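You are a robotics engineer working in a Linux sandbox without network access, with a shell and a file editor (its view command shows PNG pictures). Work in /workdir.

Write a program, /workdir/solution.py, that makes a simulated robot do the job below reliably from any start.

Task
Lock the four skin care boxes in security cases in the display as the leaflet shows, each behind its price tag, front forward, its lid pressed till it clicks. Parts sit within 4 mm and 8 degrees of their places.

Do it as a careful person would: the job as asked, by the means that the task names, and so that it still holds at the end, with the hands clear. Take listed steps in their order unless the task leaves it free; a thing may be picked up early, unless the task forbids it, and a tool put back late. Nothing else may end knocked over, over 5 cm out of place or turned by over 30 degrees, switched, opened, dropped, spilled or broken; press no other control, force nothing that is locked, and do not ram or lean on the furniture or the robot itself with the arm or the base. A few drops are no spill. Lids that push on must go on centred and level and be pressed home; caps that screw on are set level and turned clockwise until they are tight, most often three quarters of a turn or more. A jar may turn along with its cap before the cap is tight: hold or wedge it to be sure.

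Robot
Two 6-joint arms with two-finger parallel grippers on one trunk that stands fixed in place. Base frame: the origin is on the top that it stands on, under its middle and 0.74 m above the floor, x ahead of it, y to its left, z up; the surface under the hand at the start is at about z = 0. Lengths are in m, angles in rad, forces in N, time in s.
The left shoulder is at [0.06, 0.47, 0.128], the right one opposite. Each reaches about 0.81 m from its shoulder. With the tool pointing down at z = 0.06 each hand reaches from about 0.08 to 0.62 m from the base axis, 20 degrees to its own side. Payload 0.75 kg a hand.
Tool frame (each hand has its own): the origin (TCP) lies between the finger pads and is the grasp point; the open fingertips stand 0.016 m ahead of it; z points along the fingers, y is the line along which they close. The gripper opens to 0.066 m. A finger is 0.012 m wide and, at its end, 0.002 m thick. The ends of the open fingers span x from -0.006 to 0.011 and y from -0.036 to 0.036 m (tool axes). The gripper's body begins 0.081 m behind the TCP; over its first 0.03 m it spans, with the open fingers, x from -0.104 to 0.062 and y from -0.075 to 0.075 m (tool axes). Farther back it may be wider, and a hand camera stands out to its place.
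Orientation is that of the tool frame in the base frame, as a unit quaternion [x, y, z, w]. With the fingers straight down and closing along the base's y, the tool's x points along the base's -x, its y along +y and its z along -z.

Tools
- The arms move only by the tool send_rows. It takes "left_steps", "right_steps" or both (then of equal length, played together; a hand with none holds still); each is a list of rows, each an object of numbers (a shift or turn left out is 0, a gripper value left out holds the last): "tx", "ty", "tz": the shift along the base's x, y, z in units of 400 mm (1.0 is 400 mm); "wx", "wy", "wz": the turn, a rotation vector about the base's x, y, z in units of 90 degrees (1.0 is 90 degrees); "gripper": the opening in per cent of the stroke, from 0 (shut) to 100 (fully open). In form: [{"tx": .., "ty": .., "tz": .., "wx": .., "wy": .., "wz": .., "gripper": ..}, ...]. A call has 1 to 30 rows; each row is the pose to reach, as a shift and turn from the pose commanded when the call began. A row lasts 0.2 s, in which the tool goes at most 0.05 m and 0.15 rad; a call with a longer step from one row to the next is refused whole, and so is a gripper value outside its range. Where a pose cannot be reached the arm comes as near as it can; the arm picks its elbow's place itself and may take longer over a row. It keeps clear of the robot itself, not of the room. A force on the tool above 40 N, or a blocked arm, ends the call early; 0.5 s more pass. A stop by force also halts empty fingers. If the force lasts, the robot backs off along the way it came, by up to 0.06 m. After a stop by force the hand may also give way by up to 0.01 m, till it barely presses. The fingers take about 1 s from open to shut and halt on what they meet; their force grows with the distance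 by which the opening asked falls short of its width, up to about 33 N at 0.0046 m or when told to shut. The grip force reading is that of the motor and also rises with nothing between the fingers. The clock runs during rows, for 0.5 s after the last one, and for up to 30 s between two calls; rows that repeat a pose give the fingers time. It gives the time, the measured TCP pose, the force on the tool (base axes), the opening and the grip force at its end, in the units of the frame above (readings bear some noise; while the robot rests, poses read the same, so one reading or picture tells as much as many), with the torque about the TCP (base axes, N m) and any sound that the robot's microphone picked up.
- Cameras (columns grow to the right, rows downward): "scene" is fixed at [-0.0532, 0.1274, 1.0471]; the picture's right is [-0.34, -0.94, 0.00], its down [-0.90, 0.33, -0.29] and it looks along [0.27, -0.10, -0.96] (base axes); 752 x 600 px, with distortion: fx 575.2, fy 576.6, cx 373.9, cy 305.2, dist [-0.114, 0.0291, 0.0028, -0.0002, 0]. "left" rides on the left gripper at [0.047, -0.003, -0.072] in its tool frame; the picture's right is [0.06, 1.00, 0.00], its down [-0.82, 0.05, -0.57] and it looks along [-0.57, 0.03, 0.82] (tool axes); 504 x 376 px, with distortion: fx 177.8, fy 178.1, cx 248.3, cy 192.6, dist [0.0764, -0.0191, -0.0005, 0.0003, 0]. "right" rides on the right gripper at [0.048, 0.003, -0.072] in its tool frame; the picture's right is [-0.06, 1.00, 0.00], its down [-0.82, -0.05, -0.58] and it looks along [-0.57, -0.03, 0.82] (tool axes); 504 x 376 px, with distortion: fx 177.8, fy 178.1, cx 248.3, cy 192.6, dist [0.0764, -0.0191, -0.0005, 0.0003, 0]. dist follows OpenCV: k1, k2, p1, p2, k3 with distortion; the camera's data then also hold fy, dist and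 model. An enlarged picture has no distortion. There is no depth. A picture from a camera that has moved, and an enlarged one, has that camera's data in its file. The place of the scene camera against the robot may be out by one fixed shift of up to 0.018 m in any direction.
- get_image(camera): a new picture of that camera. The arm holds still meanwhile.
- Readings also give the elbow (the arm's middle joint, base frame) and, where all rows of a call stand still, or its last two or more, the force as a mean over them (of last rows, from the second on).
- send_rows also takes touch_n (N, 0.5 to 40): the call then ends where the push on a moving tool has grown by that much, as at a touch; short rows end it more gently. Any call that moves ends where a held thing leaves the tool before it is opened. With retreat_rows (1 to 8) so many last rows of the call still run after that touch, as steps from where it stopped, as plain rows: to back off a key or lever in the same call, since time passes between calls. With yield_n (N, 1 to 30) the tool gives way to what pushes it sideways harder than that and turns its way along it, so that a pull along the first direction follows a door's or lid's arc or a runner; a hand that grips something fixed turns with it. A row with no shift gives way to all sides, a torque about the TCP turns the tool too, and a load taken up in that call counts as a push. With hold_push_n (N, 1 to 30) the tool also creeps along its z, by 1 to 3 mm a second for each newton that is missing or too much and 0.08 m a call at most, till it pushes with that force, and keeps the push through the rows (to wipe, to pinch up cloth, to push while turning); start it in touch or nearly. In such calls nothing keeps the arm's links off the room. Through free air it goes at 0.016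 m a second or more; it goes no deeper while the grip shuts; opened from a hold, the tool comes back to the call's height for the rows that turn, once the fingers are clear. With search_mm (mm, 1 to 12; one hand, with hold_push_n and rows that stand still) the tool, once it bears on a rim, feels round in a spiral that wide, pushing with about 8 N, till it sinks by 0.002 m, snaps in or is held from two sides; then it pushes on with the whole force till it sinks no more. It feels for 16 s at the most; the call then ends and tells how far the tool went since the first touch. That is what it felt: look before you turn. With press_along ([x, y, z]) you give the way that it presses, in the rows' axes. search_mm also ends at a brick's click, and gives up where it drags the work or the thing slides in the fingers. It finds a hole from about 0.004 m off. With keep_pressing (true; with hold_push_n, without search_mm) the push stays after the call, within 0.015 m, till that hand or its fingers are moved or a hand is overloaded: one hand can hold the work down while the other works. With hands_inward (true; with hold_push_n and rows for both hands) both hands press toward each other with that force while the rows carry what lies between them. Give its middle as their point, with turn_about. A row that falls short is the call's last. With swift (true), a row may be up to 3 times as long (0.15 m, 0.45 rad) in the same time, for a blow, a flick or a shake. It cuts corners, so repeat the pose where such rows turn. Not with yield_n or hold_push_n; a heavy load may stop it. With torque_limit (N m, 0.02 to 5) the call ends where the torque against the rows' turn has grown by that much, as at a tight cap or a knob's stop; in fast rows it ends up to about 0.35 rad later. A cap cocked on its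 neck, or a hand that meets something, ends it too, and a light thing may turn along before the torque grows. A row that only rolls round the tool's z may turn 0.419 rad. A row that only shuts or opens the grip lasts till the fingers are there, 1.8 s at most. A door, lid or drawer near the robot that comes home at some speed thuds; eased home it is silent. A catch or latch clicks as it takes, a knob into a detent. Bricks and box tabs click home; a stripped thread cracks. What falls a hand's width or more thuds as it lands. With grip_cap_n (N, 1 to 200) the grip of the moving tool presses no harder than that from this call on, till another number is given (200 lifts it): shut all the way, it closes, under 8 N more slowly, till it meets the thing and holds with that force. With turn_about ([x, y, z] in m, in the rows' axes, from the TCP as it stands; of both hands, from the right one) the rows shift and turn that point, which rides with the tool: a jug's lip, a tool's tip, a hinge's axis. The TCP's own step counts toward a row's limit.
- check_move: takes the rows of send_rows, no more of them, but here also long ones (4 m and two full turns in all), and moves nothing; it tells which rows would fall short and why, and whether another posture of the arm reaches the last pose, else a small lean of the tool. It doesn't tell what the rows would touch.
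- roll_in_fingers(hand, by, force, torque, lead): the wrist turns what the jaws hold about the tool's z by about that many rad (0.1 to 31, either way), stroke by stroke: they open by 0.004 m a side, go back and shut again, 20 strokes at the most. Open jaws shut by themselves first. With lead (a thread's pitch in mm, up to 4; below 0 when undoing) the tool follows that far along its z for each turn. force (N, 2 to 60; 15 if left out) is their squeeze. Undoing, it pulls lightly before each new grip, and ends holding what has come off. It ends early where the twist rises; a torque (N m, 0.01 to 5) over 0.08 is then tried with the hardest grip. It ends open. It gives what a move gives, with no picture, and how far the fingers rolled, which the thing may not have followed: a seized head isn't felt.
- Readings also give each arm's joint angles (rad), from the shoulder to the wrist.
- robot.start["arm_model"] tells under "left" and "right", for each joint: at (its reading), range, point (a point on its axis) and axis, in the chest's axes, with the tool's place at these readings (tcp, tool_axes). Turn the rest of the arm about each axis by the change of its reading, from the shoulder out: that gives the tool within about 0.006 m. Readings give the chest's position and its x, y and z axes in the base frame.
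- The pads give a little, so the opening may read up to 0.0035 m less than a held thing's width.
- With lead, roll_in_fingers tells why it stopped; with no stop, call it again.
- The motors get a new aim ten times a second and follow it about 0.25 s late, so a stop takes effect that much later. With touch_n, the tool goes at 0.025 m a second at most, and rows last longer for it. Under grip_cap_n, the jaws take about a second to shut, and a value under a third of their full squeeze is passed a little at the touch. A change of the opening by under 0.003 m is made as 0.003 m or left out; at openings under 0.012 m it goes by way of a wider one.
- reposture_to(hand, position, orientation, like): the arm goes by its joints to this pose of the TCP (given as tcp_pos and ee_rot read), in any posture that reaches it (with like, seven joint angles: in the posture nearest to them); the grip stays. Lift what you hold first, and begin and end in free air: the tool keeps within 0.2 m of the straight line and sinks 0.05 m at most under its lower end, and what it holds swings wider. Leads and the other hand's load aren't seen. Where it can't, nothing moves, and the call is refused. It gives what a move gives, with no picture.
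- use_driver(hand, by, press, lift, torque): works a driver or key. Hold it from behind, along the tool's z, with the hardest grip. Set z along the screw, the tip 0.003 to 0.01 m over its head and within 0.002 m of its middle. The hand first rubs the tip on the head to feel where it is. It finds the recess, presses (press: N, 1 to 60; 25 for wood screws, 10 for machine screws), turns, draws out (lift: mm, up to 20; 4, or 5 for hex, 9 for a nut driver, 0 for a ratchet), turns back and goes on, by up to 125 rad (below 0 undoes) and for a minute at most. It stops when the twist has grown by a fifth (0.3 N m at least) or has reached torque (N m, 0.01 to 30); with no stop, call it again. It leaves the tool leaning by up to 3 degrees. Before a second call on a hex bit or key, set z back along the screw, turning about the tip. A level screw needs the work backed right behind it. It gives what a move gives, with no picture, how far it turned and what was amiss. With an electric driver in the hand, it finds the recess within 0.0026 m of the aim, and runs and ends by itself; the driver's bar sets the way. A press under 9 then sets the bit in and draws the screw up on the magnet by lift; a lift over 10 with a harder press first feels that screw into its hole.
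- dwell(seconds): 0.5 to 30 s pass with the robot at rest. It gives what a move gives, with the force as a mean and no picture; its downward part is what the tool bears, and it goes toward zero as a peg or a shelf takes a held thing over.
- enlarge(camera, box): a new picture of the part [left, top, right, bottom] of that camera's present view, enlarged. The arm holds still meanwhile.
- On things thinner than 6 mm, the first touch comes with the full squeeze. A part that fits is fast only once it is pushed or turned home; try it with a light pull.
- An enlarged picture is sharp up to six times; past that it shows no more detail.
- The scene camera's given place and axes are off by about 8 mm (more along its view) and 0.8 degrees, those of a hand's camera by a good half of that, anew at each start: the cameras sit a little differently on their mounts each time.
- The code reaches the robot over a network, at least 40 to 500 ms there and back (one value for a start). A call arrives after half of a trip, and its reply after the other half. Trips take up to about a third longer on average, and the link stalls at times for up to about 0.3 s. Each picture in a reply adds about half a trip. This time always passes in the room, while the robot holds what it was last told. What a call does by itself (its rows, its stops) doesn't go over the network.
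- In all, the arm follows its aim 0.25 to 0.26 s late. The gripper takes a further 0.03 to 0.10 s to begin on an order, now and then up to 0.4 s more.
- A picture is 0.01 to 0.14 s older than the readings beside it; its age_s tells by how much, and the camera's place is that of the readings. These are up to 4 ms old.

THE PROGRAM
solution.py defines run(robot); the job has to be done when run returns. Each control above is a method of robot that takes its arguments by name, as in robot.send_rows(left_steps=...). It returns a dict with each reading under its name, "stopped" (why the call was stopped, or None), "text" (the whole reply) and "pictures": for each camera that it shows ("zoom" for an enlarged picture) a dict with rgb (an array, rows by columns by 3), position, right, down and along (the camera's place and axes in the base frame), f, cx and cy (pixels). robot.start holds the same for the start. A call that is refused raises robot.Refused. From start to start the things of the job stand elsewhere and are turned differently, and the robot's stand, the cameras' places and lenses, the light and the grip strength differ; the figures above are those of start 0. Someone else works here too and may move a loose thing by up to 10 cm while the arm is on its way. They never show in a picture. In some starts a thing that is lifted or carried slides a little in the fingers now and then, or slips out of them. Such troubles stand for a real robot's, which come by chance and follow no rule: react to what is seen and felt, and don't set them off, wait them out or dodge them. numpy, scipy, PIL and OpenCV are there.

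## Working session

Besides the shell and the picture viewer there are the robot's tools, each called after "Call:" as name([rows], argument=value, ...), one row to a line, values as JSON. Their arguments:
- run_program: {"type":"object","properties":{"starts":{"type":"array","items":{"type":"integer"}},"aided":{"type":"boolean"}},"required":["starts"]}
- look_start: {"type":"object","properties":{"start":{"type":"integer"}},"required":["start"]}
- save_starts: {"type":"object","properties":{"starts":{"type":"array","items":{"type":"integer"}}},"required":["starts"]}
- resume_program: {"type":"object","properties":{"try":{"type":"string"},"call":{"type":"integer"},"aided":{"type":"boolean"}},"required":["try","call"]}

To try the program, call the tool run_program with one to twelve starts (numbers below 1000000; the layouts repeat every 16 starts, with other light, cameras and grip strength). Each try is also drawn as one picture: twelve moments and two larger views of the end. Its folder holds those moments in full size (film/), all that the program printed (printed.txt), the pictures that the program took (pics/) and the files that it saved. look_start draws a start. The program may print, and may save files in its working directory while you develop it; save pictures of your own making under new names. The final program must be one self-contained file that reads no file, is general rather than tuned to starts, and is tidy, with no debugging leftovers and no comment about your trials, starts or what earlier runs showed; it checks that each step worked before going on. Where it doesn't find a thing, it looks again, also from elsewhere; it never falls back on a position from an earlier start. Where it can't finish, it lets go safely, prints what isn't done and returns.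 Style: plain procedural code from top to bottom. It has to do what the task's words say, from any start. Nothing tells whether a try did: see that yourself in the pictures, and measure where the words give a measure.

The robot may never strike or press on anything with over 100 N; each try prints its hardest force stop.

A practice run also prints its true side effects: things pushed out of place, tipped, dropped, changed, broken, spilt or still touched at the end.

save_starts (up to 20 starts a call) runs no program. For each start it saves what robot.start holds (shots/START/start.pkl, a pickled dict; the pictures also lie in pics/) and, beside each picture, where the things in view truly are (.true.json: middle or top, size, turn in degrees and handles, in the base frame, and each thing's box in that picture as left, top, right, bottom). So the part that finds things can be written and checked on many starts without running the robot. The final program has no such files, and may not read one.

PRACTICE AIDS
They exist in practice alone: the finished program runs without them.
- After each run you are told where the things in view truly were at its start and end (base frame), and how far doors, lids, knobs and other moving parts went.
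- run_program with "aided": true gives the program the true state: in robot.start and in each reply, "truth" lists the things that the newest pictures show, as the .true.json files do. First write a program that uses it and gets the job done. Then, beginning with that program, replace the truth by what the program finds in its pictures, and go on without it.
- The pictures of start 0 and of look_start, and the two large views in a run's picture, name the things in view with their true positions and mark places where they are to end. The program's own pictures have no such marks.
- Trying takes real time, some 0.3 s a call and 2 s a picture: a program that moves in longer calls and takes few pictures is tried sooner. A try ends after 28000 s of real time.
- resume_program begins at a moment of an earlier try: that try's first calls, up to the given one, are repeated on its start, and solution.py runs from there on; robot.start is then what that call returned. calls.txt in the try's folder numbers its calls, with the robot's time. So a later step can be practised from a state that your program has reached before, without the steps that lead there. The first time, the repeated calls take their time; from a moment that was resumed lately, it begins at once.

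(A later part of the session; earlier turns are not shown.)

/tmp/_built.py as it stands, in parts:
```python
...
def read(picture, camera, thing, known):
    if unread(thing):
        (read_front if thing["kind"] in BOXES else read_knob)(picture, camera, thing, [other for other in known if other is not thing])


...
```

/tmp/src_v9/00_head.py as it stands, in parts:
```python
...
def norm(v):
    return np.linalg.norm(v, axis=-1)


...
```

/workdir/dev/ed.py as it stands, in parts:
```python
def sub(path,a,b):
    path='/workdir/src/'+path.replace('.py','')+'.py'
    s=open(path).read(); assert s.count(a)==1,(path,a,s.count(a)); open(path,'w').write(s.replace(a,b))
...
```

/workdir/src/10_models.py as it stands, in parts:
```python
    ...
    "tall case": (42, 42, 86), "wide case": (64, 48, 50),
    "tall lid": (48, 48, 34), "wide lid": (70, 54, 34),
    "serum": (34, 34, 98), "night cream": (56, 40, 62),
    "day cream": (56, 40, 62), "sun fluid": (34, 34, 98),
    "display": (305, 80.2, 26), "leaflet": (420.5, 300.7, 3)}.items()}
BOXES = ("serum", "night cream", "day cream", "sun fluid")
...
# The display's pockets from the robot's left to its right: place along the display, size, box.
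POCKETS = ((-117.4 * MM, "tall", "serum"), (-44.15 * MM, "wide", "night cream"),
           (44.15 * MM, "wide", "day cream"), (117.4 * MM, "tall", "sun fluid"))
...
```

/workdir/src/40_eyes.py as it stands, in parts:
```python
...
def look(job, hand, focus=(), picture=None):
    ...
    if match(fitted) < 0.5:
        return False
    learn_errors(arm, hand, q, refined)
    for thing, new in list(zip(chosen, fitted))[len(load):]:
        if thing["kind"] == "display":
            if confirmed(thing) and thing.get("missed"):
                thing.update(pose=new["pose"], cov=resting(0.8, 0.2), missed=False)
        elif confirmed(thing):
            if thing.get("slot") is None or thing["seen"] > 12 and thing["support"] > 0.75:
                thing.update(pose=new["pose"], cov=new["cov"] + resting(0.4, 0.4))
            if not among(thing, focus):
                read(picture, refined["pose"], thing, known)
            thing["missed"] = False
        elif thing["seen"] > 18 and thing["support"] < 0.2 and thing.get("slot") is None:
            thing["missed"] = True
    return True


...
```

```bash
cd /workdir && cp -r src /tmp/src_v10 && python - <<'E'
exec(open('/workdir/dev/ed.py').read())
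sub('10_models' if False else '00_head','"tall lid": (48, 48, 34), "wide lid": (70, 54, 34),','"tall lid": (48.5, 48.5, 34), "wide lid": (70.5, 54.5, 34),') if 'tall lid": (48' in open('/workdir/src/00_head.py').read() else sub('10_models','"tall lid": (48, 48, 34), "wide lid": (70, 54, 34),','"tall lid": (48.5, 48.5, 34), "wide lid": (70.5, 54.5, 34),')
E
grep -n "117.4\|44.15\|305, 80.2\|48.5" src/*.py
sed -i 's/117\.4 \* MM/117 * MM/g; s/44\.15 \* MM/44 * MM/g; s/(305, 80\.2, 26)/(304, 80, 26)/' src/10_models.py src/00_head.py
python - <<'E'
exec(open('/workdir/dev/ed.py').read())
sub('40_eyes','''            if thing.get("slot") is None or thing["seen"] > 12 and thing["support"] > 0.75:
''','''            close_by = norm((new["pose"] - refined["pose"])[:2, 3]) < 0.13
            if thing.get("slot") is None or close_by and thing["seen"] > 12 and thing["support"] > 0.75:
''')
E
diff -r /tmp/src_v10 src; ./build.sh dev dev/x_long.py
```

```text
src/10_models.py:8:    "tall lid": (48.5, 48.5, 34), "wide lid": (70.5, 54.5, 34),
src/10_models.py:11:    "display": (305, 80.2, 26), "leaflet": (420.5, 300.7, 3)}.items()}
src/10_models.py:15:POCKETS = ((-117.4 * MM, "tall", "serum"), (-44.15 * MM, "wide", "night cream"),
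src/10_models.py:16:           (44.15 * MM, "wide", "day cream"), (117.4 * MM, "tall", "sun fluid"))
diff -r /tmp/src_v10/10_models.py src/10_models.py
8c8
<     "tall lid": (48, 48, 34), "wide lid": (70, 54, 34),
---
>     "tall lid": (48.5, 48.5, 34), "wide lid": (70.5, 54.5, 34),
11c11
<     "display": (305, 80.2, 26), "leaflet": (420.5, 300.7, 3)}.items()}
---
>     "display": (304, 80, 26), "leaflet": (420.5, 300.7, 3)}.items()}
15,16c15,16
< POCKETS = ((-117.4 * MM, "tall", "serum"), (-44.15 * MM, "wide", "night cream"),
<            (44.15 * MM, "wide", "day cream"), (117.4 * MM, "tall", "sun fluid"))
---
> POCKETS = ((-117 * MM, "tall", "serum"), (-44 * MM, "wide", "night cream"),
>            (44 * MM, "wide", "day cream"), (117 * MM, "tall", "sun fluid"))
diff -r /tmp/src_v10/40_eyes.py src/40_eyes.py
179c179,180
<             if thing.get("slot") is None or thing["seen"] > 12 and thing["support"] > 0.75:
---
>             close_by = norm((new["pose"] - refined["pose"])[:2, 3]) < 0.13
>             if thing.get("slot") is None or close_by and thing["seen"] > 12 and thing["support"] > 0.75:
2301 solution.py
```

Call:
run_program(starts=[146,147,148,149,150,151,152,153,154,155,156,157])

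```text
start 146: the program ran to its end; ended at 539 s after 399 calls; force stops 0; side effects: none; picture: runs/048_start146/film.png
truly, at the start (base frame, m): tall security case middle [0.372, 0.374, 0.043], turned -52.0 degrees; serum box middle [0.262, -0.201, 0.049], turned 58.0 degrees; wide security case middle [0.394, 0.216, 0.025], turned 42.0 degrees; night cream box middle [0.383, -0.353, 0.031], turned -91.0 degrees; wide security case middle [0.372, -0.015, 0.025], turned -104.0 degrees; day cream box middle [0.379, 0.098, 0.031], turned -82.0 degrees; tall security case middle [0.343, -0.216, 0.043], turned -109.0 degrees; sun fluid box middle [0.419, 0.301, 0.049], turned -85.0 degrees; tall lock lid middle [0.142, 0.16, 0.017], turned 119.0 degrees; wide lock lid middle [0.224, 0.351, 0.017], turned -125.0 degrees; wide lock lid middle [0.297, -0.328, 0.017], turned -121.0 degrees; tall lock lid middle [0.297, -0.433, 0.017], turned -86.0 degrees; security case leaflet middle [0.621, 0.089, 0.133], turned -100.0 degrees
truly, at the end (base frame, m): tall security case middle [0.265, 0.128, 0.051], turned 90.0 degrees; serum box middle [0.266, 0.127, 0.061], turned -90.0 degrees; wide security case middle [0.265, 0.055, 0.033], turned 90.0 degrees; night cream box middle [0.266, 0.055, 0.043], turned -90.0 degrees; wide security case middle [0.265, -0.033, 0.033], turned -90.0 degrees; day cream box middle [0.266, -0.035, 0.043], turned -90.0 degrees; tall security case middle [0.266, -0.107, 0.051], turned 1.0 degrees; sun fluid box middle [0.266, -0.107, 0.061], turned -89.0 degrees; tall lock lid middle [0.265, 0.128, 0.103], turned 0.0 degrees; wide lock lid middle [0.265, 0.055, 0.067], turned -90.0 degrees; wide lock lid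 middle [0.265, -0.033, 0.067], turned -90.0 degrees; tall lock lid middle [0.266, -0.107, 0.103], turned 1.0 degrees; shelf divider middle [0.335, -0.85, 0.037], turned -90.0 degrees; shelf divider middle [0.335, -0.892, 0.037], turned -90.0 degrees; shelf divider middle [0.335, -0.934, 0.037], turned -90.0 degrees; shelf ticket middle [0.26, -1.022, 0.03], turned -90.0 degrees
All four boxes are locked in their cases.
1 troubles ['the wide lid is not seen where it was']

start 147: the program ran to its end; ended at 554 s after 500 calls; force stops 0; side effects: none; picture: runs/048_start147/film.png
truly, at the start (base frame, m): tall security case middle [0.382, 0.409, 0.043], turned -82.0 degrees; serum box middle [0.158, -0.129, 0.049], turned -108.0 degrees; wide security case middle [0.369, 0.293, 0.025], turned 111.0 degrees; night cream box middle [0.45, -0.223, 0.031], turned -44.0 degrees; wide security case middle [0.365, -0.004, 0.025], turned -28.0 degrees; day cream box middle [0.402, 0.184, 0.031], turned -128.0 degrees; tall security case middle [0.232, -0.199, 0.043], turned -113.0 degrees; sun fluid box middle [0.395, 0.477, 0.049], turned -102.0 degrees; tall lock lid middle [0.168, 0.185, 0.017], turned -76.0 degrees; wide lock lid middle [0.22, 0.42, 0.017], turned -75.0 degrees; wide lock lid middle [0.14, -0.279, 0.017], turned -102.0 degrees; tall lock lid middle [0.282, -0.363, 0.017], turned -80.0 degrees; security case leaflet middle [0.584, 0.14, 0.133], turned -88.0 degrees
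truly, at the end (base frame, m): tall security case middle [0.265, 0.178, 0.051], turned 90.0 degrees; serum box middle [0.265, 0.179, 0.061], turned -90.0 degrees; wide security case middle [0.266, 0.017, 0.033], turned 90.0 degrees; night cream box middle [0.264, 0.105, 0.043], turned -90.0 degrees; wide security case middle [0.265, 0.105, 0.033], turned -90.0 degrees; day cream box middle [0.266, 0.016, 0.043], turned -90.0 degrees; tall security case middle [0.265, -0.057, 0.051], turned 0.0 degrees; sun fluid box middle [0.265, -0.055, 0.061], turned -90.0 degrees; tall lock lid middle [0.265, 0.178, 0.103], turned 180.0 degrees; wide lock lid middle [0.265, 0.105, 0.067], turned -90.0 degrees; wide lock lid middle [0.266, 0.017, 0.067], turned -90.0 degrees; tall lock lid middle [0.265, -0.057, 0.103], turned 91.0 degrees; shelf divider middle [0.335, -0.8, 0.037], turned -90.0 degrees; shelf divider middle [0.335, -0.842, 0.037], turned -90.0 degrees; shelf divider middle [0.335, -0.884, 0.037], turned -90.0 degrees; shelf ticket middle [0.26, -0.972, 0.03], turned -90.0 degrees
All four boxes are locked in their cases.
1 troubles ['the right arm fell short: stopped in row 4 (right hand): the']

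start 148: the program ran to its end; ended at 503 s after 327 calls; force stops 0; side effects: none; picture: runs/048_start148/film.png
truly, at the start (base frame, m): tall security case middle [0.468, 0.249, 0.043], turned -58.0 degrees; serum box middle [0.181, -0.131, 0.049], turned -88.0 degrees; wide security case middle [0.373, 0.218, 0.025], turned -86.0 degrees; night cream box middle [0.336, -0.33, 0.031], turned -67.0 degrees; wide security case middle [0.378, -0.079, 0.025], turned 6.0 degrees; day cream box middle [0.369, 0.09, 0.031], turned -98.0 degrees; tall security case middle [0.328, -0.228, 0.043], turned -97.0 degrees; sun fluid box middle [0.314, 0.474, 0.049], turned -92.0 degrees; tall lock lid middle [0.228, 0.274, 0.017], turned -48.0 degrees; wide lock lid middle [0.14, 0.287, 0.017], turned -67.0 degrees; wide lock lid middle [0.138, -0.249, 0.017], turned -55.0 degrees; tall lock lid middle [0.248, -0.335, 0.017], turned 44.0 degrees; security case leaflet middle [0.606, -0.025, 0.133], turned -72.0 degrees
truly, at the end (base frame, m): tall security case middle [0.264, 0.128, 0.051], turned 0.0 degrees; serum box middle [0.263, 0.128, 0.061], turned -90.0 degrees; wide security case middle [0.264, 0.055, 0.033], turned -90.0 degrees; night cream box middle [0.263, 0.055, 0.043], turned -90.0 degrees; wide security case middle [0.266, -0.035, 0.033], turned 90.0 degrees; day cream box middle [0.265, -0.036, 0.043], turned -90.0 degrees; tall security case middle [0.265, -0.107, 0.051], turned 0.0 degrees; sun fluid box middle [0.265, -0.106, 0.061], turned -90.0 degrees; tall lock lid middle [0.264, 0.128, 0.103], turned 0.0 degrees; wide lock lid middle [0.264, 0.055, 0.067], turned -90.0 degrees; wide lock lid middle [0.266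, -0.035, 0.067], turned -90.0 degrees; tall lock lid middle [0.265, -0.107, 0.103], turned -179.0 degrees; shelf divider middle [0.335, -0.85, 0.037], turned -90.0 degrees; shelf divider middle [0.335, -0.892, 0.037], turned -90.0 degrees; shelf divider middle [0.335, -0.934, 0.037], turned -90.0 degrees; shelf ticket middle [0.26, -1.022, 0.03], turned -90.0 degrees
All four boxes are locked in their cases.
1 troubles ['the serum is not seen where it was set down']

start 149: the program ran to its end; ended at 610 s after 629 calls; force stops 0; side effects: none; picture: runs/048_start149/film.png
truly, at the start (base frame, m): tall security case middle [0.341, 0.385, 0.043], turned -76.0 degrees; serum box middle [0.166, -0.11, 0.049], turned -131.0 degrees; wide security case middle [0.427, 0.28, 0.025], turned -72.0 degrees; night cream box middle [0.441, -0.205, 0.031], turned -96.0 degrees; wide security case middle [0.374, -0.042, 0.025], turned -109.0 degrees; day cream box middle [0.36, 0.188, 0.031], turned 77.0 degrees; tall security case middle [0.432, -0.132, 0.043], turned -75.0 degrees; sun fluid box middle [0.323, 0.481, 0.049], turned -177.0 degrees; tall lock lid middle [0.168, 0.217, 0.017], turned -83.0 degrees; wide lock lid middle [0.218, 0.422, 0.017], turned 176.0 degrees; wide lock lid middle [0.156, -0.243, 0.017], turned -49.0 degrees; tall lock lid middle [0.224, -0.364, 0.017], turned -82.0 degrees; security case leaflet middle [0.58, 0.136, 0.133], turned -92.0 degrees
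truly, at the end (base frame, m): tall security case middle [0.264, 0.178, 0.051], turned -90.0 degrees; serum box middle [0.265, 0.178, 0.061], turned -90.0 degrees; wide security case middle [0.265, 0.016, 0.033], turned 90.0 degrees; wide security case middle [0.265, 0.105, 0.033], turned 90.0 degrees; tall security case middle [0.265, -0.057, 0.051], turned -90.0 degrees; sun fluid box middle [0.265, -0.056, 0.061], turned -90.0 degrees; tall lock lid middle [0.264, 0.178, 0.103], turned 0.0 degrees; wide lock lid middle [0.265, 0.105, 0.067], turned 90.0 degrees; wide lock lid middle [0.265, 0.016, 0.067], turned -90.0 degrees; tall lock lid middle [0.265, -0.057, 0.103], turned 180.0 degrees; shelf divider middle [0.335, -0.8, 0.037], turned -90.0 degrees; shelf divider middle [0.335, -0.842, 0.037], turned -90.0 degrees; shelf divider middle [0.335, -0.884, 0.037], turned -90.0 degrees; shelf ticket middle [0.26, -0.972, 0.03], turned -90.0 degrees; shelf ticket middle [0.31, -0.972, 0.03], turned -90.0 degrees; shelf ticket middle [0.36, -0.972, 0.03], turned -90.0 degrees
All four boxes are locked in their cases.
2 troubles ['the wide case slid in the fingers', 'the tall lid does not go in']

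start 150: the program ran to its end; ended at 475 s after 506 calls; force stops 0; side effects: none; picture: runs/048_start150/film.png
truly, at the start (base frame, m): tall security case middle [0.348, 0.325, 0.043], turned -100.0 degrees; serum box middle [0.146, -0.17, 0.049], turned -121.0 degrees; wide security case middle [0.432, 0.158, 0.025], turned -111.0 degrees; night cream box middle [0.437, -0.193, 0.031], turned -91.0 degrees; wide security case middle [0.392, 0.02, 0.025], turned -94.0 degrees; day cream box middle [0.353, 0.106, 0.031], turned -102.0 degrees; tall security case middle [0.346, -0.19, 0.043], turned -92.0 degrees; sun fluid box middle [0.243, 0.448, 0.049], turned -14.0 degrees; tall lock lid middle [0.345, 0.188, 0.017], turned -53.0 degrees; wide lock lid middle [0.271, 0.344, 0.017], turned -89.0 degrees; wide lock lid middle [0.235, -0.29, 0.017], turned -115.0 degrees; tall lock lid middle [0.239, -0.408, 0.017], turned -72.0 degrees; security case leaflet middle [0.613, 0.01, 0.133], turned -90.0 degrees
truly, at the end (base frame, m): tall security case middle [0.265, 0.128, 0.051], turned 0.0 degrees; serum box middle [0.266, 0.127, 0.061], turned -90.0 degrees; wide security case middle [0.266, -0.034, 0.033], turned -90.0 degrees; wide security case middle [0.264, 0.053, 0.033], turned -90.0 degrees; tall security case middle [0.265, -0.107, 0.051], turned 90.0 degrees; sun fluid box middle [0.265, -0.106, 0.061], turned -90.0 degrees; tall lock lid middle [0.265, 0.128, 0.103], turned 0.0 degrees; wide lock lid middle [0.264, 0.053, 0.067], turned -90.0 degrees; wide lock lid middle [0.266, -0.034, 0.067], turned -90.0 degrees; tall lock lid middle [0.265, -0.107, 0.103], turned 90.0 degrees; shelf divider middle [0.335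, -0.85, 0.037], turned -90.0 degrees; shelf divider middle [0.335, -0.892, 0.037], turned -90.0 degrees; shelf divider middle [0.335, -0.934, 0.037], turned -90.0 degrees; shelf ticket middle [0.26, -1.022, 0.03], turned -90.0 degrees
All four boxes are locked in their cases.
0 troubles []

start 151: the program ran to its end; ended at 490 s after 419 calls; force stops 0; side effects: none; picture: runs/048_start151/film.png
truly, at the start (base frame, m): tall security case middle [0.359, 0.42, 0.043], turned -54.0 degrees; serum box middle [0.171, -0.152, 0.049], turned 128.0 degrees; wide security case middle [0.346, 0.31, 0.025], turned -94.0 degrees; night cream box middle [0.327, -0.279, 0.031], turned -97.0 degrees; wide security case middle [0.361, -0.072, 0.025], turned -119.0 degrees; day cream box middle [0.385, 0.14, 0.031], turned -92.0 degrees; tall security case middle [0.377, -0.178, 0.043], turned -94.0 degrees; sun fluid box middle [0.329, 0.489, 0.049], turned -89.0 degrees; tall lock lid middle [0.125, 0.249, 0.017], turned -94.0 degrees; wide lock lid middle [0.267, 0.389, 0.017], turned -87.0 degrees; wide lock lid middle [0.165, -0.28, 0.017], turned -86.0 degrees; tall lock lid middle [0.419, -0.346, 0.017], turned -81.0 degrees; security case leaflet middle [0.589, 0.034, 0.133], turned -109.0 degrees
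truly, at the end (base frame, m): tall security case middle [0.265, 0.178, 0.051], turned 90.0 degrees; serum box middle [0.266, 0.178, 0.061], turned -90.0 degrees; wide security case middle [0.266, 0.104, 0.033], turned -90.0 degrees; night cream box middle [0.265, 0.105, 0.043], turned -90.0 degrees; wide security case middle [0.266, 0.015, 0.033], turned -90.0 degrees; day cream box middle [0.267, 0.016, 0.043], turned -90.0 degrees; tall security case middle [0.266, -0.056, 0.051], turned 0.0 degrees; sun fluid box middle [0.266, -0.056, 0.061], turned -90.0 degrees; tall lock lid middle [0.265, 0.178, 0.103], turned 90.0 degrees; wide lock lid middle [0.266, 0.104, 0.067], turned -91.0 degrees; wide lock lid middle [0.266, 0.015, 0.067], turned -90.0 degrees; tall lock lid middle [0.266, -0.056, 0.103], turned 90.0 degrees; shelf divider middle [0.335, -0.8, 0.037], turned -90.0 degrees; shelf divider middle [0.335, -0.842, 0.037], turned -90.0 degrees; shelf divider middle [0.335, -0.884, 0.037], turned -90.0 degrees; shelf ticket middle [0.26, -0.972, 0.03], turned -90.0 degrees
All four boxes are locked in their cases.
1 troubles ['the wide lid does not go in']

start 152: the program ran to its end; ended at 647 s after 393 calls; force stops 0; side effects: none; picture: runs/048_start152/film.png
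truly, at the start (base frame, m): tall security case middle [0.334, 0.414, 0.043], turned -83.0 degrees; serum box middle [0.292, -0.213, 0.049], turned -82.0 degrees; wide security case middle [0.345, 0.315, 0.025], turned -106.0 degrees; night cream box middle [0.415, -0.283, 0.031], turned -86.0 degrees; wide security case middle [0.379, -0.039, 0.025], turned 44.0 degrees; day cream box middle [0.348, 0.09, 0.031], turned -91.0 degrees; tall security case middle [0.417, -0.196, 0.043], turned 154.0 degrees; sun fluid box middle [0.397, 0.464, 0.049], turned 128.0 degrees; tall lock lid middle [0.266, 0.315, 0.017], turned -91.0 degrees; wide lock lid middle [0.144, 0.294, 0.017], turned 66.0 degrees; wide lock lid middle [0.123, -0.157, 0.017], turned -84.0 degrees; tall lock lid middle [0.327, -0.279, 0.017], turned -100.0 degrees; security case leaflet middle [0.594, 0.172, 0.133], turned -71.0 degrees
truly, at the end (base frame, m): tall security case middle [0.264, 0.177, 0.051], turned 0.0 degrees; serum box middle [0.263, 0.177, 0.061], turned -90.0 degrees; wide security case middle [0.265, 0.103, 0.033], turned -90.0 degrees; night cream box middle [0.264, 0.103, 0.043], turned -90.0 degrees; wide security case middle [0.265, 0.015, 0.033], turned 91.0 degrees; day cream box middle [0.265, 0.016, 0.043], turned -89.0 degrees; tall security case middle [0.265, -0.058, 0.051], turned -179.0 degrees; sun fluid box middle [0.266, -0.057, 0.061], turned -89.0 degrees; tall lock lid middle [0.264, 0.177, 0.103], turned 0.0 degrees; wide lock lid middle [0.265, 0.103, 0.067], turned -90.0 degrees; wide lock lid middle [0.265, 0.015, 0.067], turned -89.0 degrees; tall lock lid middle [0.265, -0.058, 0.103], turned 0.0 degrees; shelf divider middle [0.335, -0.8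, 0.037], turned -90.0 degrees; shelf divider middle [0.335, -0.842, 0.037], turned -90.0 degrees; shelf divider middle [0.335, -0.884, 0.037], turned -90.0 degrees; shelf ticket middle [0.26, -0.972, 0.03], turned -90.0 degrees
All four boxes are locked in their cases.
0 troubles []

start 153: the program ran to its end; ended at 588 s after 588 calls; force stops 0; side effects: none; picture: runs/048_start153/film.png
truly, at the start (base frame, m): tall security case middle [0.323, 0.335, 0.043], turned -83.0 degrees; serum box middle [0.22, -0.285, 0.049], turned -78.0 degrees; wide security case middle [0.39, 0.202, 0.025], turned 12.0 degrees; night cream box middle [0.366, -0.352, 0.031], turned -109.0 degrees; wide security case middle [0.388, -0.135, 0.025], turned 45.0 degrees; day cream box middle [0.396, 0.013, 0.031], turned -119.0 degrees; tall security case middle [0.355, -0.261, 0.043], turned -123.0 degrees; sun fluid box middle [0.481, 0.351, 0.049], turned -19.0 degrees; tall lock lid middle [0.361, 0.114, 0.017], turned -98.0 degrees; wide lock lid middle [0.138, 0.3, 0.017], turned -67.0 degrees; wide lock lid middle [0.144, -0.268, 0.017], turned -76.0 degrees; tall lock lid middle [0.233, -0.4, 0.017], turned -34.0 degrees; security case leaflet middle [0.579, -0.033, 0.133], turned -79.0 degrees
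truly, at the end (base frame, m): tall security case middle [0.265, 0.077, 0.051], turned -90.0 degrees; serum box middle [0.264, 0.077, 0.061], turned -90.0 degrees; wide security case middle [0.266, 0.003, 0.033], turned 90.0 degrees; night cream box middle [0.265, 0.002, 0.043], turned -89.0 degrees; wide security case middle [0.265, -0.083, 0.033], turned 90.0 degrees; day cream box middle [0.265, -0.084, 0.043], turned -90.0 degrees; tall security case middle [0.264, -0.158, 0.051], turned 180.0 degrees; sun fluid box middle [0.264, -0.157, 0.061], turned -90.0 degrees; tall lock lid middle [0.265, 0.077, 0.103], turned 180.0 degrees; wide lock lid middle [0.265, -0.083, 0.067], turned -91.0 degrees; wide lock lid middle [0.266, 0.003, 0.067], turned -90.0 degrees; tall lock lid middle [0.264, -0.158, 0.103], turned -90.0 degrees; shelf divider middle [0.335, -0.9, 0.037], turned -90.0 degrees; shelf divider middle [0.335, -0.942, 0.037], turned -90.0 degrees; shelf divider middle [0.335, -0.984, 0.037], turned -90.0 degrees
All four boxes are locked in their cases.
1 troubles ['the tall lid is not seen where it was']

start 154: the program ran to its end; ended at 582 s after 659 calls; force stops 0; side effects: none; picture: runs/048_start154/film.png
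truly, at the start (base frame, m): tall security case middle [0.301, 0.38, 0.043], turned -60.0 degrees; serum box middle [0.094, -0.137, 0.049], turned -152.0 degrees; wide security case middle [0.33, 0.213, 0.025], turned -1.0 degrees; night cream box middle [0.351, -0.337, 0.031], turned 85.0 degrees; wide security case middle [0.319, -0.086, 0.025], turned -61.0 degrees; day cream box middle [0.311, 0.094, 0.031], turned 128.0 degrees; tall security case middle [0.272, -0.234, 0.043], turned -100.0 degrees; sun fluid box middle [0.369, 0.318, 0.049], turned -123.0 degrees; tall lock lid middle [0.225, 0.25, 0.017], turned -89.0 degrees; wide lock lid middle [0.222, 0.383, 0.017], turned -76.0 degrees; wide lock lid middle [0.12, -0.276, 0.017], turned -112.0 degrees; tall lock lid middle [0.252, -0.305, 0.017], turned -4.0 degrees; security case leaflet middle [0.504, 0.017, 0.133], turned -94.0 degrees
truly, at the end (base frame, m): tall security case middle [0.215, 0.127, 0.051], turned -91.0 degrees; serum box middle [0.216, 0.126, 0.061], turned -91.0 degrees; wide security case middle [0.215, 0.054, 0.033], turned 90.0 degrees; night cream box middle [0.214, 0.053, 0.043], turned -90.0 degrees; wide security case middle [0.214, -0.033, 0.033], turned -90.0 degrees; day cream box middle [0.215, -0.034, 0.043], turned -90.0 degrees; tall security case middle [0.214, -0.107, 0.051], turned -90.0 degrees; sun fluid box middle [0.215, -0.105, 0.061], turned -90.0 degrees; tall lock lid middle [0.215, 0.127, 0.103], turned 179.0 degrees; wide lock lid middle [0.214, -0.033, 0.067], turned 90.0 degrees; wide lock lid middle [0.215, 0.054, 0.067], turned -90.0 degrees; tall lock lid middle [0.214, -0.107, 0.103], turned -1.0 degrees; shelf divider middle [0.285, -0.85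, 0.037], turned -90.0 degrees; shelf divider middle [0.285, -0.892, 0.037], turned -90.0 degrees; shelf divider middle [0.285, -0.934, 0.037], turned -90.0 degrees; shelf ticket middle [0.21, -1.022, 0.03], turned -90.0 degrees
All four boxes are locked in their cases.
2 troubles ['the wide lid is not seen where it was', 'the right arm fell short: stopped in row 4 (right hand): the']

start 155: the program ran to its end; ended at 489 s after 418 calls; force stops 0; side effects: none; picture: runs/048_start155/film.png
truly, at the start (base frame, m): tall security case middle [0.318, 0.291, 0.043], turned -87.0 degrees; serum box middle [0.094, -0.238, 0.049], turned -74.0 degrees; wide security case middle [0.32, 0.211, 0.025], turned 22.0 degrees; night cream box middle [0.272, -0.31, 0.031], turned -90.0 degrees; wide security case middle [0.307, -0.114, 0.025], turned -99.0 degrees; day cream box middle [0.321, 0.074, 0.031], turned 39.0 degrees; tall security case middle [0.329, -0.199, 0.043], turned -68.0 degrees; sun fluid box middle [0.324, 0.414, 0.049], turned -87.0 degrees; tall lock lid middle [0.064, 0.16, 0.017], turned 98.0 degrees; wide lock lid middle [0.24, 0.402, 0.017], turned -105.0 degrees; wide lock lid middle [0.191, -0.278, 0.017], turned -53.0 degrees; tall lock lid middle [0.301, -0.417, 0.017], turned -144.0 degrees; security case leaflet middle [0.52, -0.06, 0.133], turned -91.0 degrees
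truly, at the end (base frame, m): tall security case middle [0.216, 0.127, 0.051], turned 90.0 degrees; serum box middle [0.217, 0.127, 0.061], turned -90.0 degrees; wide security case middle [0.216, -0.034, 0.033], turned -90.0 degrees; night cream box middle [0.215, 0.054, 0.043], turned -90.0 degrees; wide security case middle [0.215, 0.054, 0.033], turned -90.0 degrees; day cream box middle [0.216, -0.034, 0.043], turned -90.0 degrees; tall security case middle [0.216, -0.107, 0.051], turned 0.0 degrees; sun fluid box middle [0.216, -0.105, 0.061], turned -90.0 degrees; tall lock lid middle [0.216, 0.127, 0.103], turned 89.0 degrees; wide lock lid middle [0.215, 0.054, 0.067], turned 90.0 degrees; wide lock lid middle [0.216, -0.034, 0.067], turned -90.0 degrees; tall lock lid middle [0.216, -0.107, 0.103], turned -180.0 degrees; shelf divider middle [0.285, -0.85, 0.037], turned -90.0 degrees; shelf divider middle [0.285, -0.892, 0.037], turned -90.0 degrees; shelf divider middle [0.285, -0.934, 0.037], turned -90.0 degrees; shelf ticket middle [0.21, -1.022, 0.03], turned -90.0 degrees
All four boxes are locked in their cases.
0 troubles []

start 156: the program ran to its end; ended at 561 s after 565 calls; force stops 0; side effects: none; picture: runs/048_start156/film.png
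truly, at the start (base frame, m): tall security case middle [0.286, 0.268, 0.043], turned -78.0 degrees; serum box middle [0.112, -0.152, 0.049], turned -68.0 degrees; wide security case middle [0.315, 0.18, 0.025], turned -78.0 degrees; night cream box middle [0.355, -0.4, 0.031], turned -79.0 degrees; wide security case middle [0.355, -0.04, 0.025], turned -99.0 degrees; day cream box middle [0.38, 0.063, 0.031], turned 149.0 degrees; tall security case middle [0.405, -0.183, 0.043], turned -130.0 degrees; sun fluid box middle [0.254, 0.421, 0.049], turned -102.0 degrees; tall lock lid middle [0.072, 0.139, 0.017], turned 43.0 degrees; wide lock lid middle [0.125, 0.328, 0.017], turned -79.0 degrees; wide lock lid middle [0.185, -0.268, 0.017], turned -120.0 degrees; tall lock lid middle [0.235, -0.438, 0.017], turned 76.0 degrees; security case leaflet middle [0.585, -0.048, 0.133], turned -86.0 degrees
truly, at the end (base frame, m): tall security case middle [0.214, 0.077, 0.051], turned -90.0 degrees; serum box middle [0.214, 0.077, 0.061], turned -90.0 degrees; wide security case middle [0.216, 0.005, 0.033], turned 90.0 degrees; wide security case middle [0.214, -0.084, 0.033], turned 90.0 degrees; tall security case middle [0.214, -0.158, 0.051], turned -180.0 degrees; sun fluid box middle [0.213, -0.157, 0.061], turned -90.0 degrees; tall lock lid middle [0.214, 0.077, 0.103], turned -90.0 degrees; wide lock lid middle [0.216, 0.005, 0.067], turned -90.0 degrees; wide lock lid middle [0.214, -0.084, 0.067], turned -90.0 degrees; tall lock lid middle [0.214, -0.158, 0.103], turned 0.0 degrees; shelf divider middle [0.285, -0.9, 0.037], turned -90.0 degrees; shelf divider middle [0.285, -0.942, 0.037], turned -90.0 degrees; shelf divider middle [0.285, -0.984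, 0.037], turned -90.0 degrees
All four boxes are locked in their cases.
1 troubles ['the wide lid is not seen where it was']

start 157: the program ran to its end; ended at 489 s after 416 calls; force stops 1, the hardest at 40 N; side effects: none; picture: runs/048_start157/film.png
truly, at the start (base frame, m): tall security case middle [0.358, 0.318, 0.043], turned -88.0 degrees; serum box middle [0.128, -0.228, 0.049], turned -105.0 degrees; wide security case middle [0.366, 0.174, 0.025], turned 38.0 degrees; night cream box middle [0.426, -0.361, 0.031], turned -71.0 degrees; wide security case middle [0.387, -0.088, 0.025], turned -17.0 degrees; day cream box middle [0.376, 0.035, 0.031], turned -115.0 degrees; tall security case middle [0.384, -0.287, 0.043], turned -81.0 degrees; sun fluid box middle [0.436, 0.293, 0.049], turned -54.0 degrees; tall lock lid middle [0.148, 0.161, 0.017], turned -71.0 degrees; wide lock lid middle [0.193, 0.311, 0.017], turned -83.0 degrees; wide lock lid middle [0.248, -0.396, 0.017], turned -119.0 degrees; tall lock lid middle [0.339, -0.438, 0.017], turned -129.0 degrees; security case leaflet middle [0.586, -0.101, 0.133], turned -86.0 degrees
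truly, at the end (base frame, m): tall security case middle [0.265, 0.077, 0.051], turned 0.0 degrees; serum box middle [0.265, 0.076, 0.061], turned -89.0 degrees; wide security case middle [0.265, 0.003, 0.033], turned 91.0 degrees; night cream box middle [0.264, 0.003, 0.043], turned -90.0 degrees; wide security case middle [0.264, -0.083, 0.033], turned -90.0 degrees; day cream box middle [0.265, -0.084, 0.043], turned -90.0 degrees; tall security case middle [0.264, -0.158, 0.051], turned 90.0 degrees; sun fluid box middle [0.263, -0.157, 0.061], turned -90.0 degrees; tall lock lid middle [0.265, 0.077, 0.103], turned 0.0 degrees; wide lock lid middle [0.264, -0.083, 0.067], turned -90.0 degrees; wide lock lid middle [0.265, 0.003, 0.067], turned -89.0 degrees; tall lock lid middle [0.264, -0.158, 0.103], turned 0.0 degrees; shelf divider middle [0.335, -0.9, 0.037], turned -90.0 degrees; shelf divider middle [0.335, -0.942, 0.037], turned -90.0 degrees; shelf divider middle [0.335, -0.984, 0.037], turned -90.0 degrees
All four boxes are locked in their cases.
2 troubles ['the right arm fell short: stopped in row 4 (right hand): the', 'the left arm fell short: stopped in row 4 (left hand): the f']
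```

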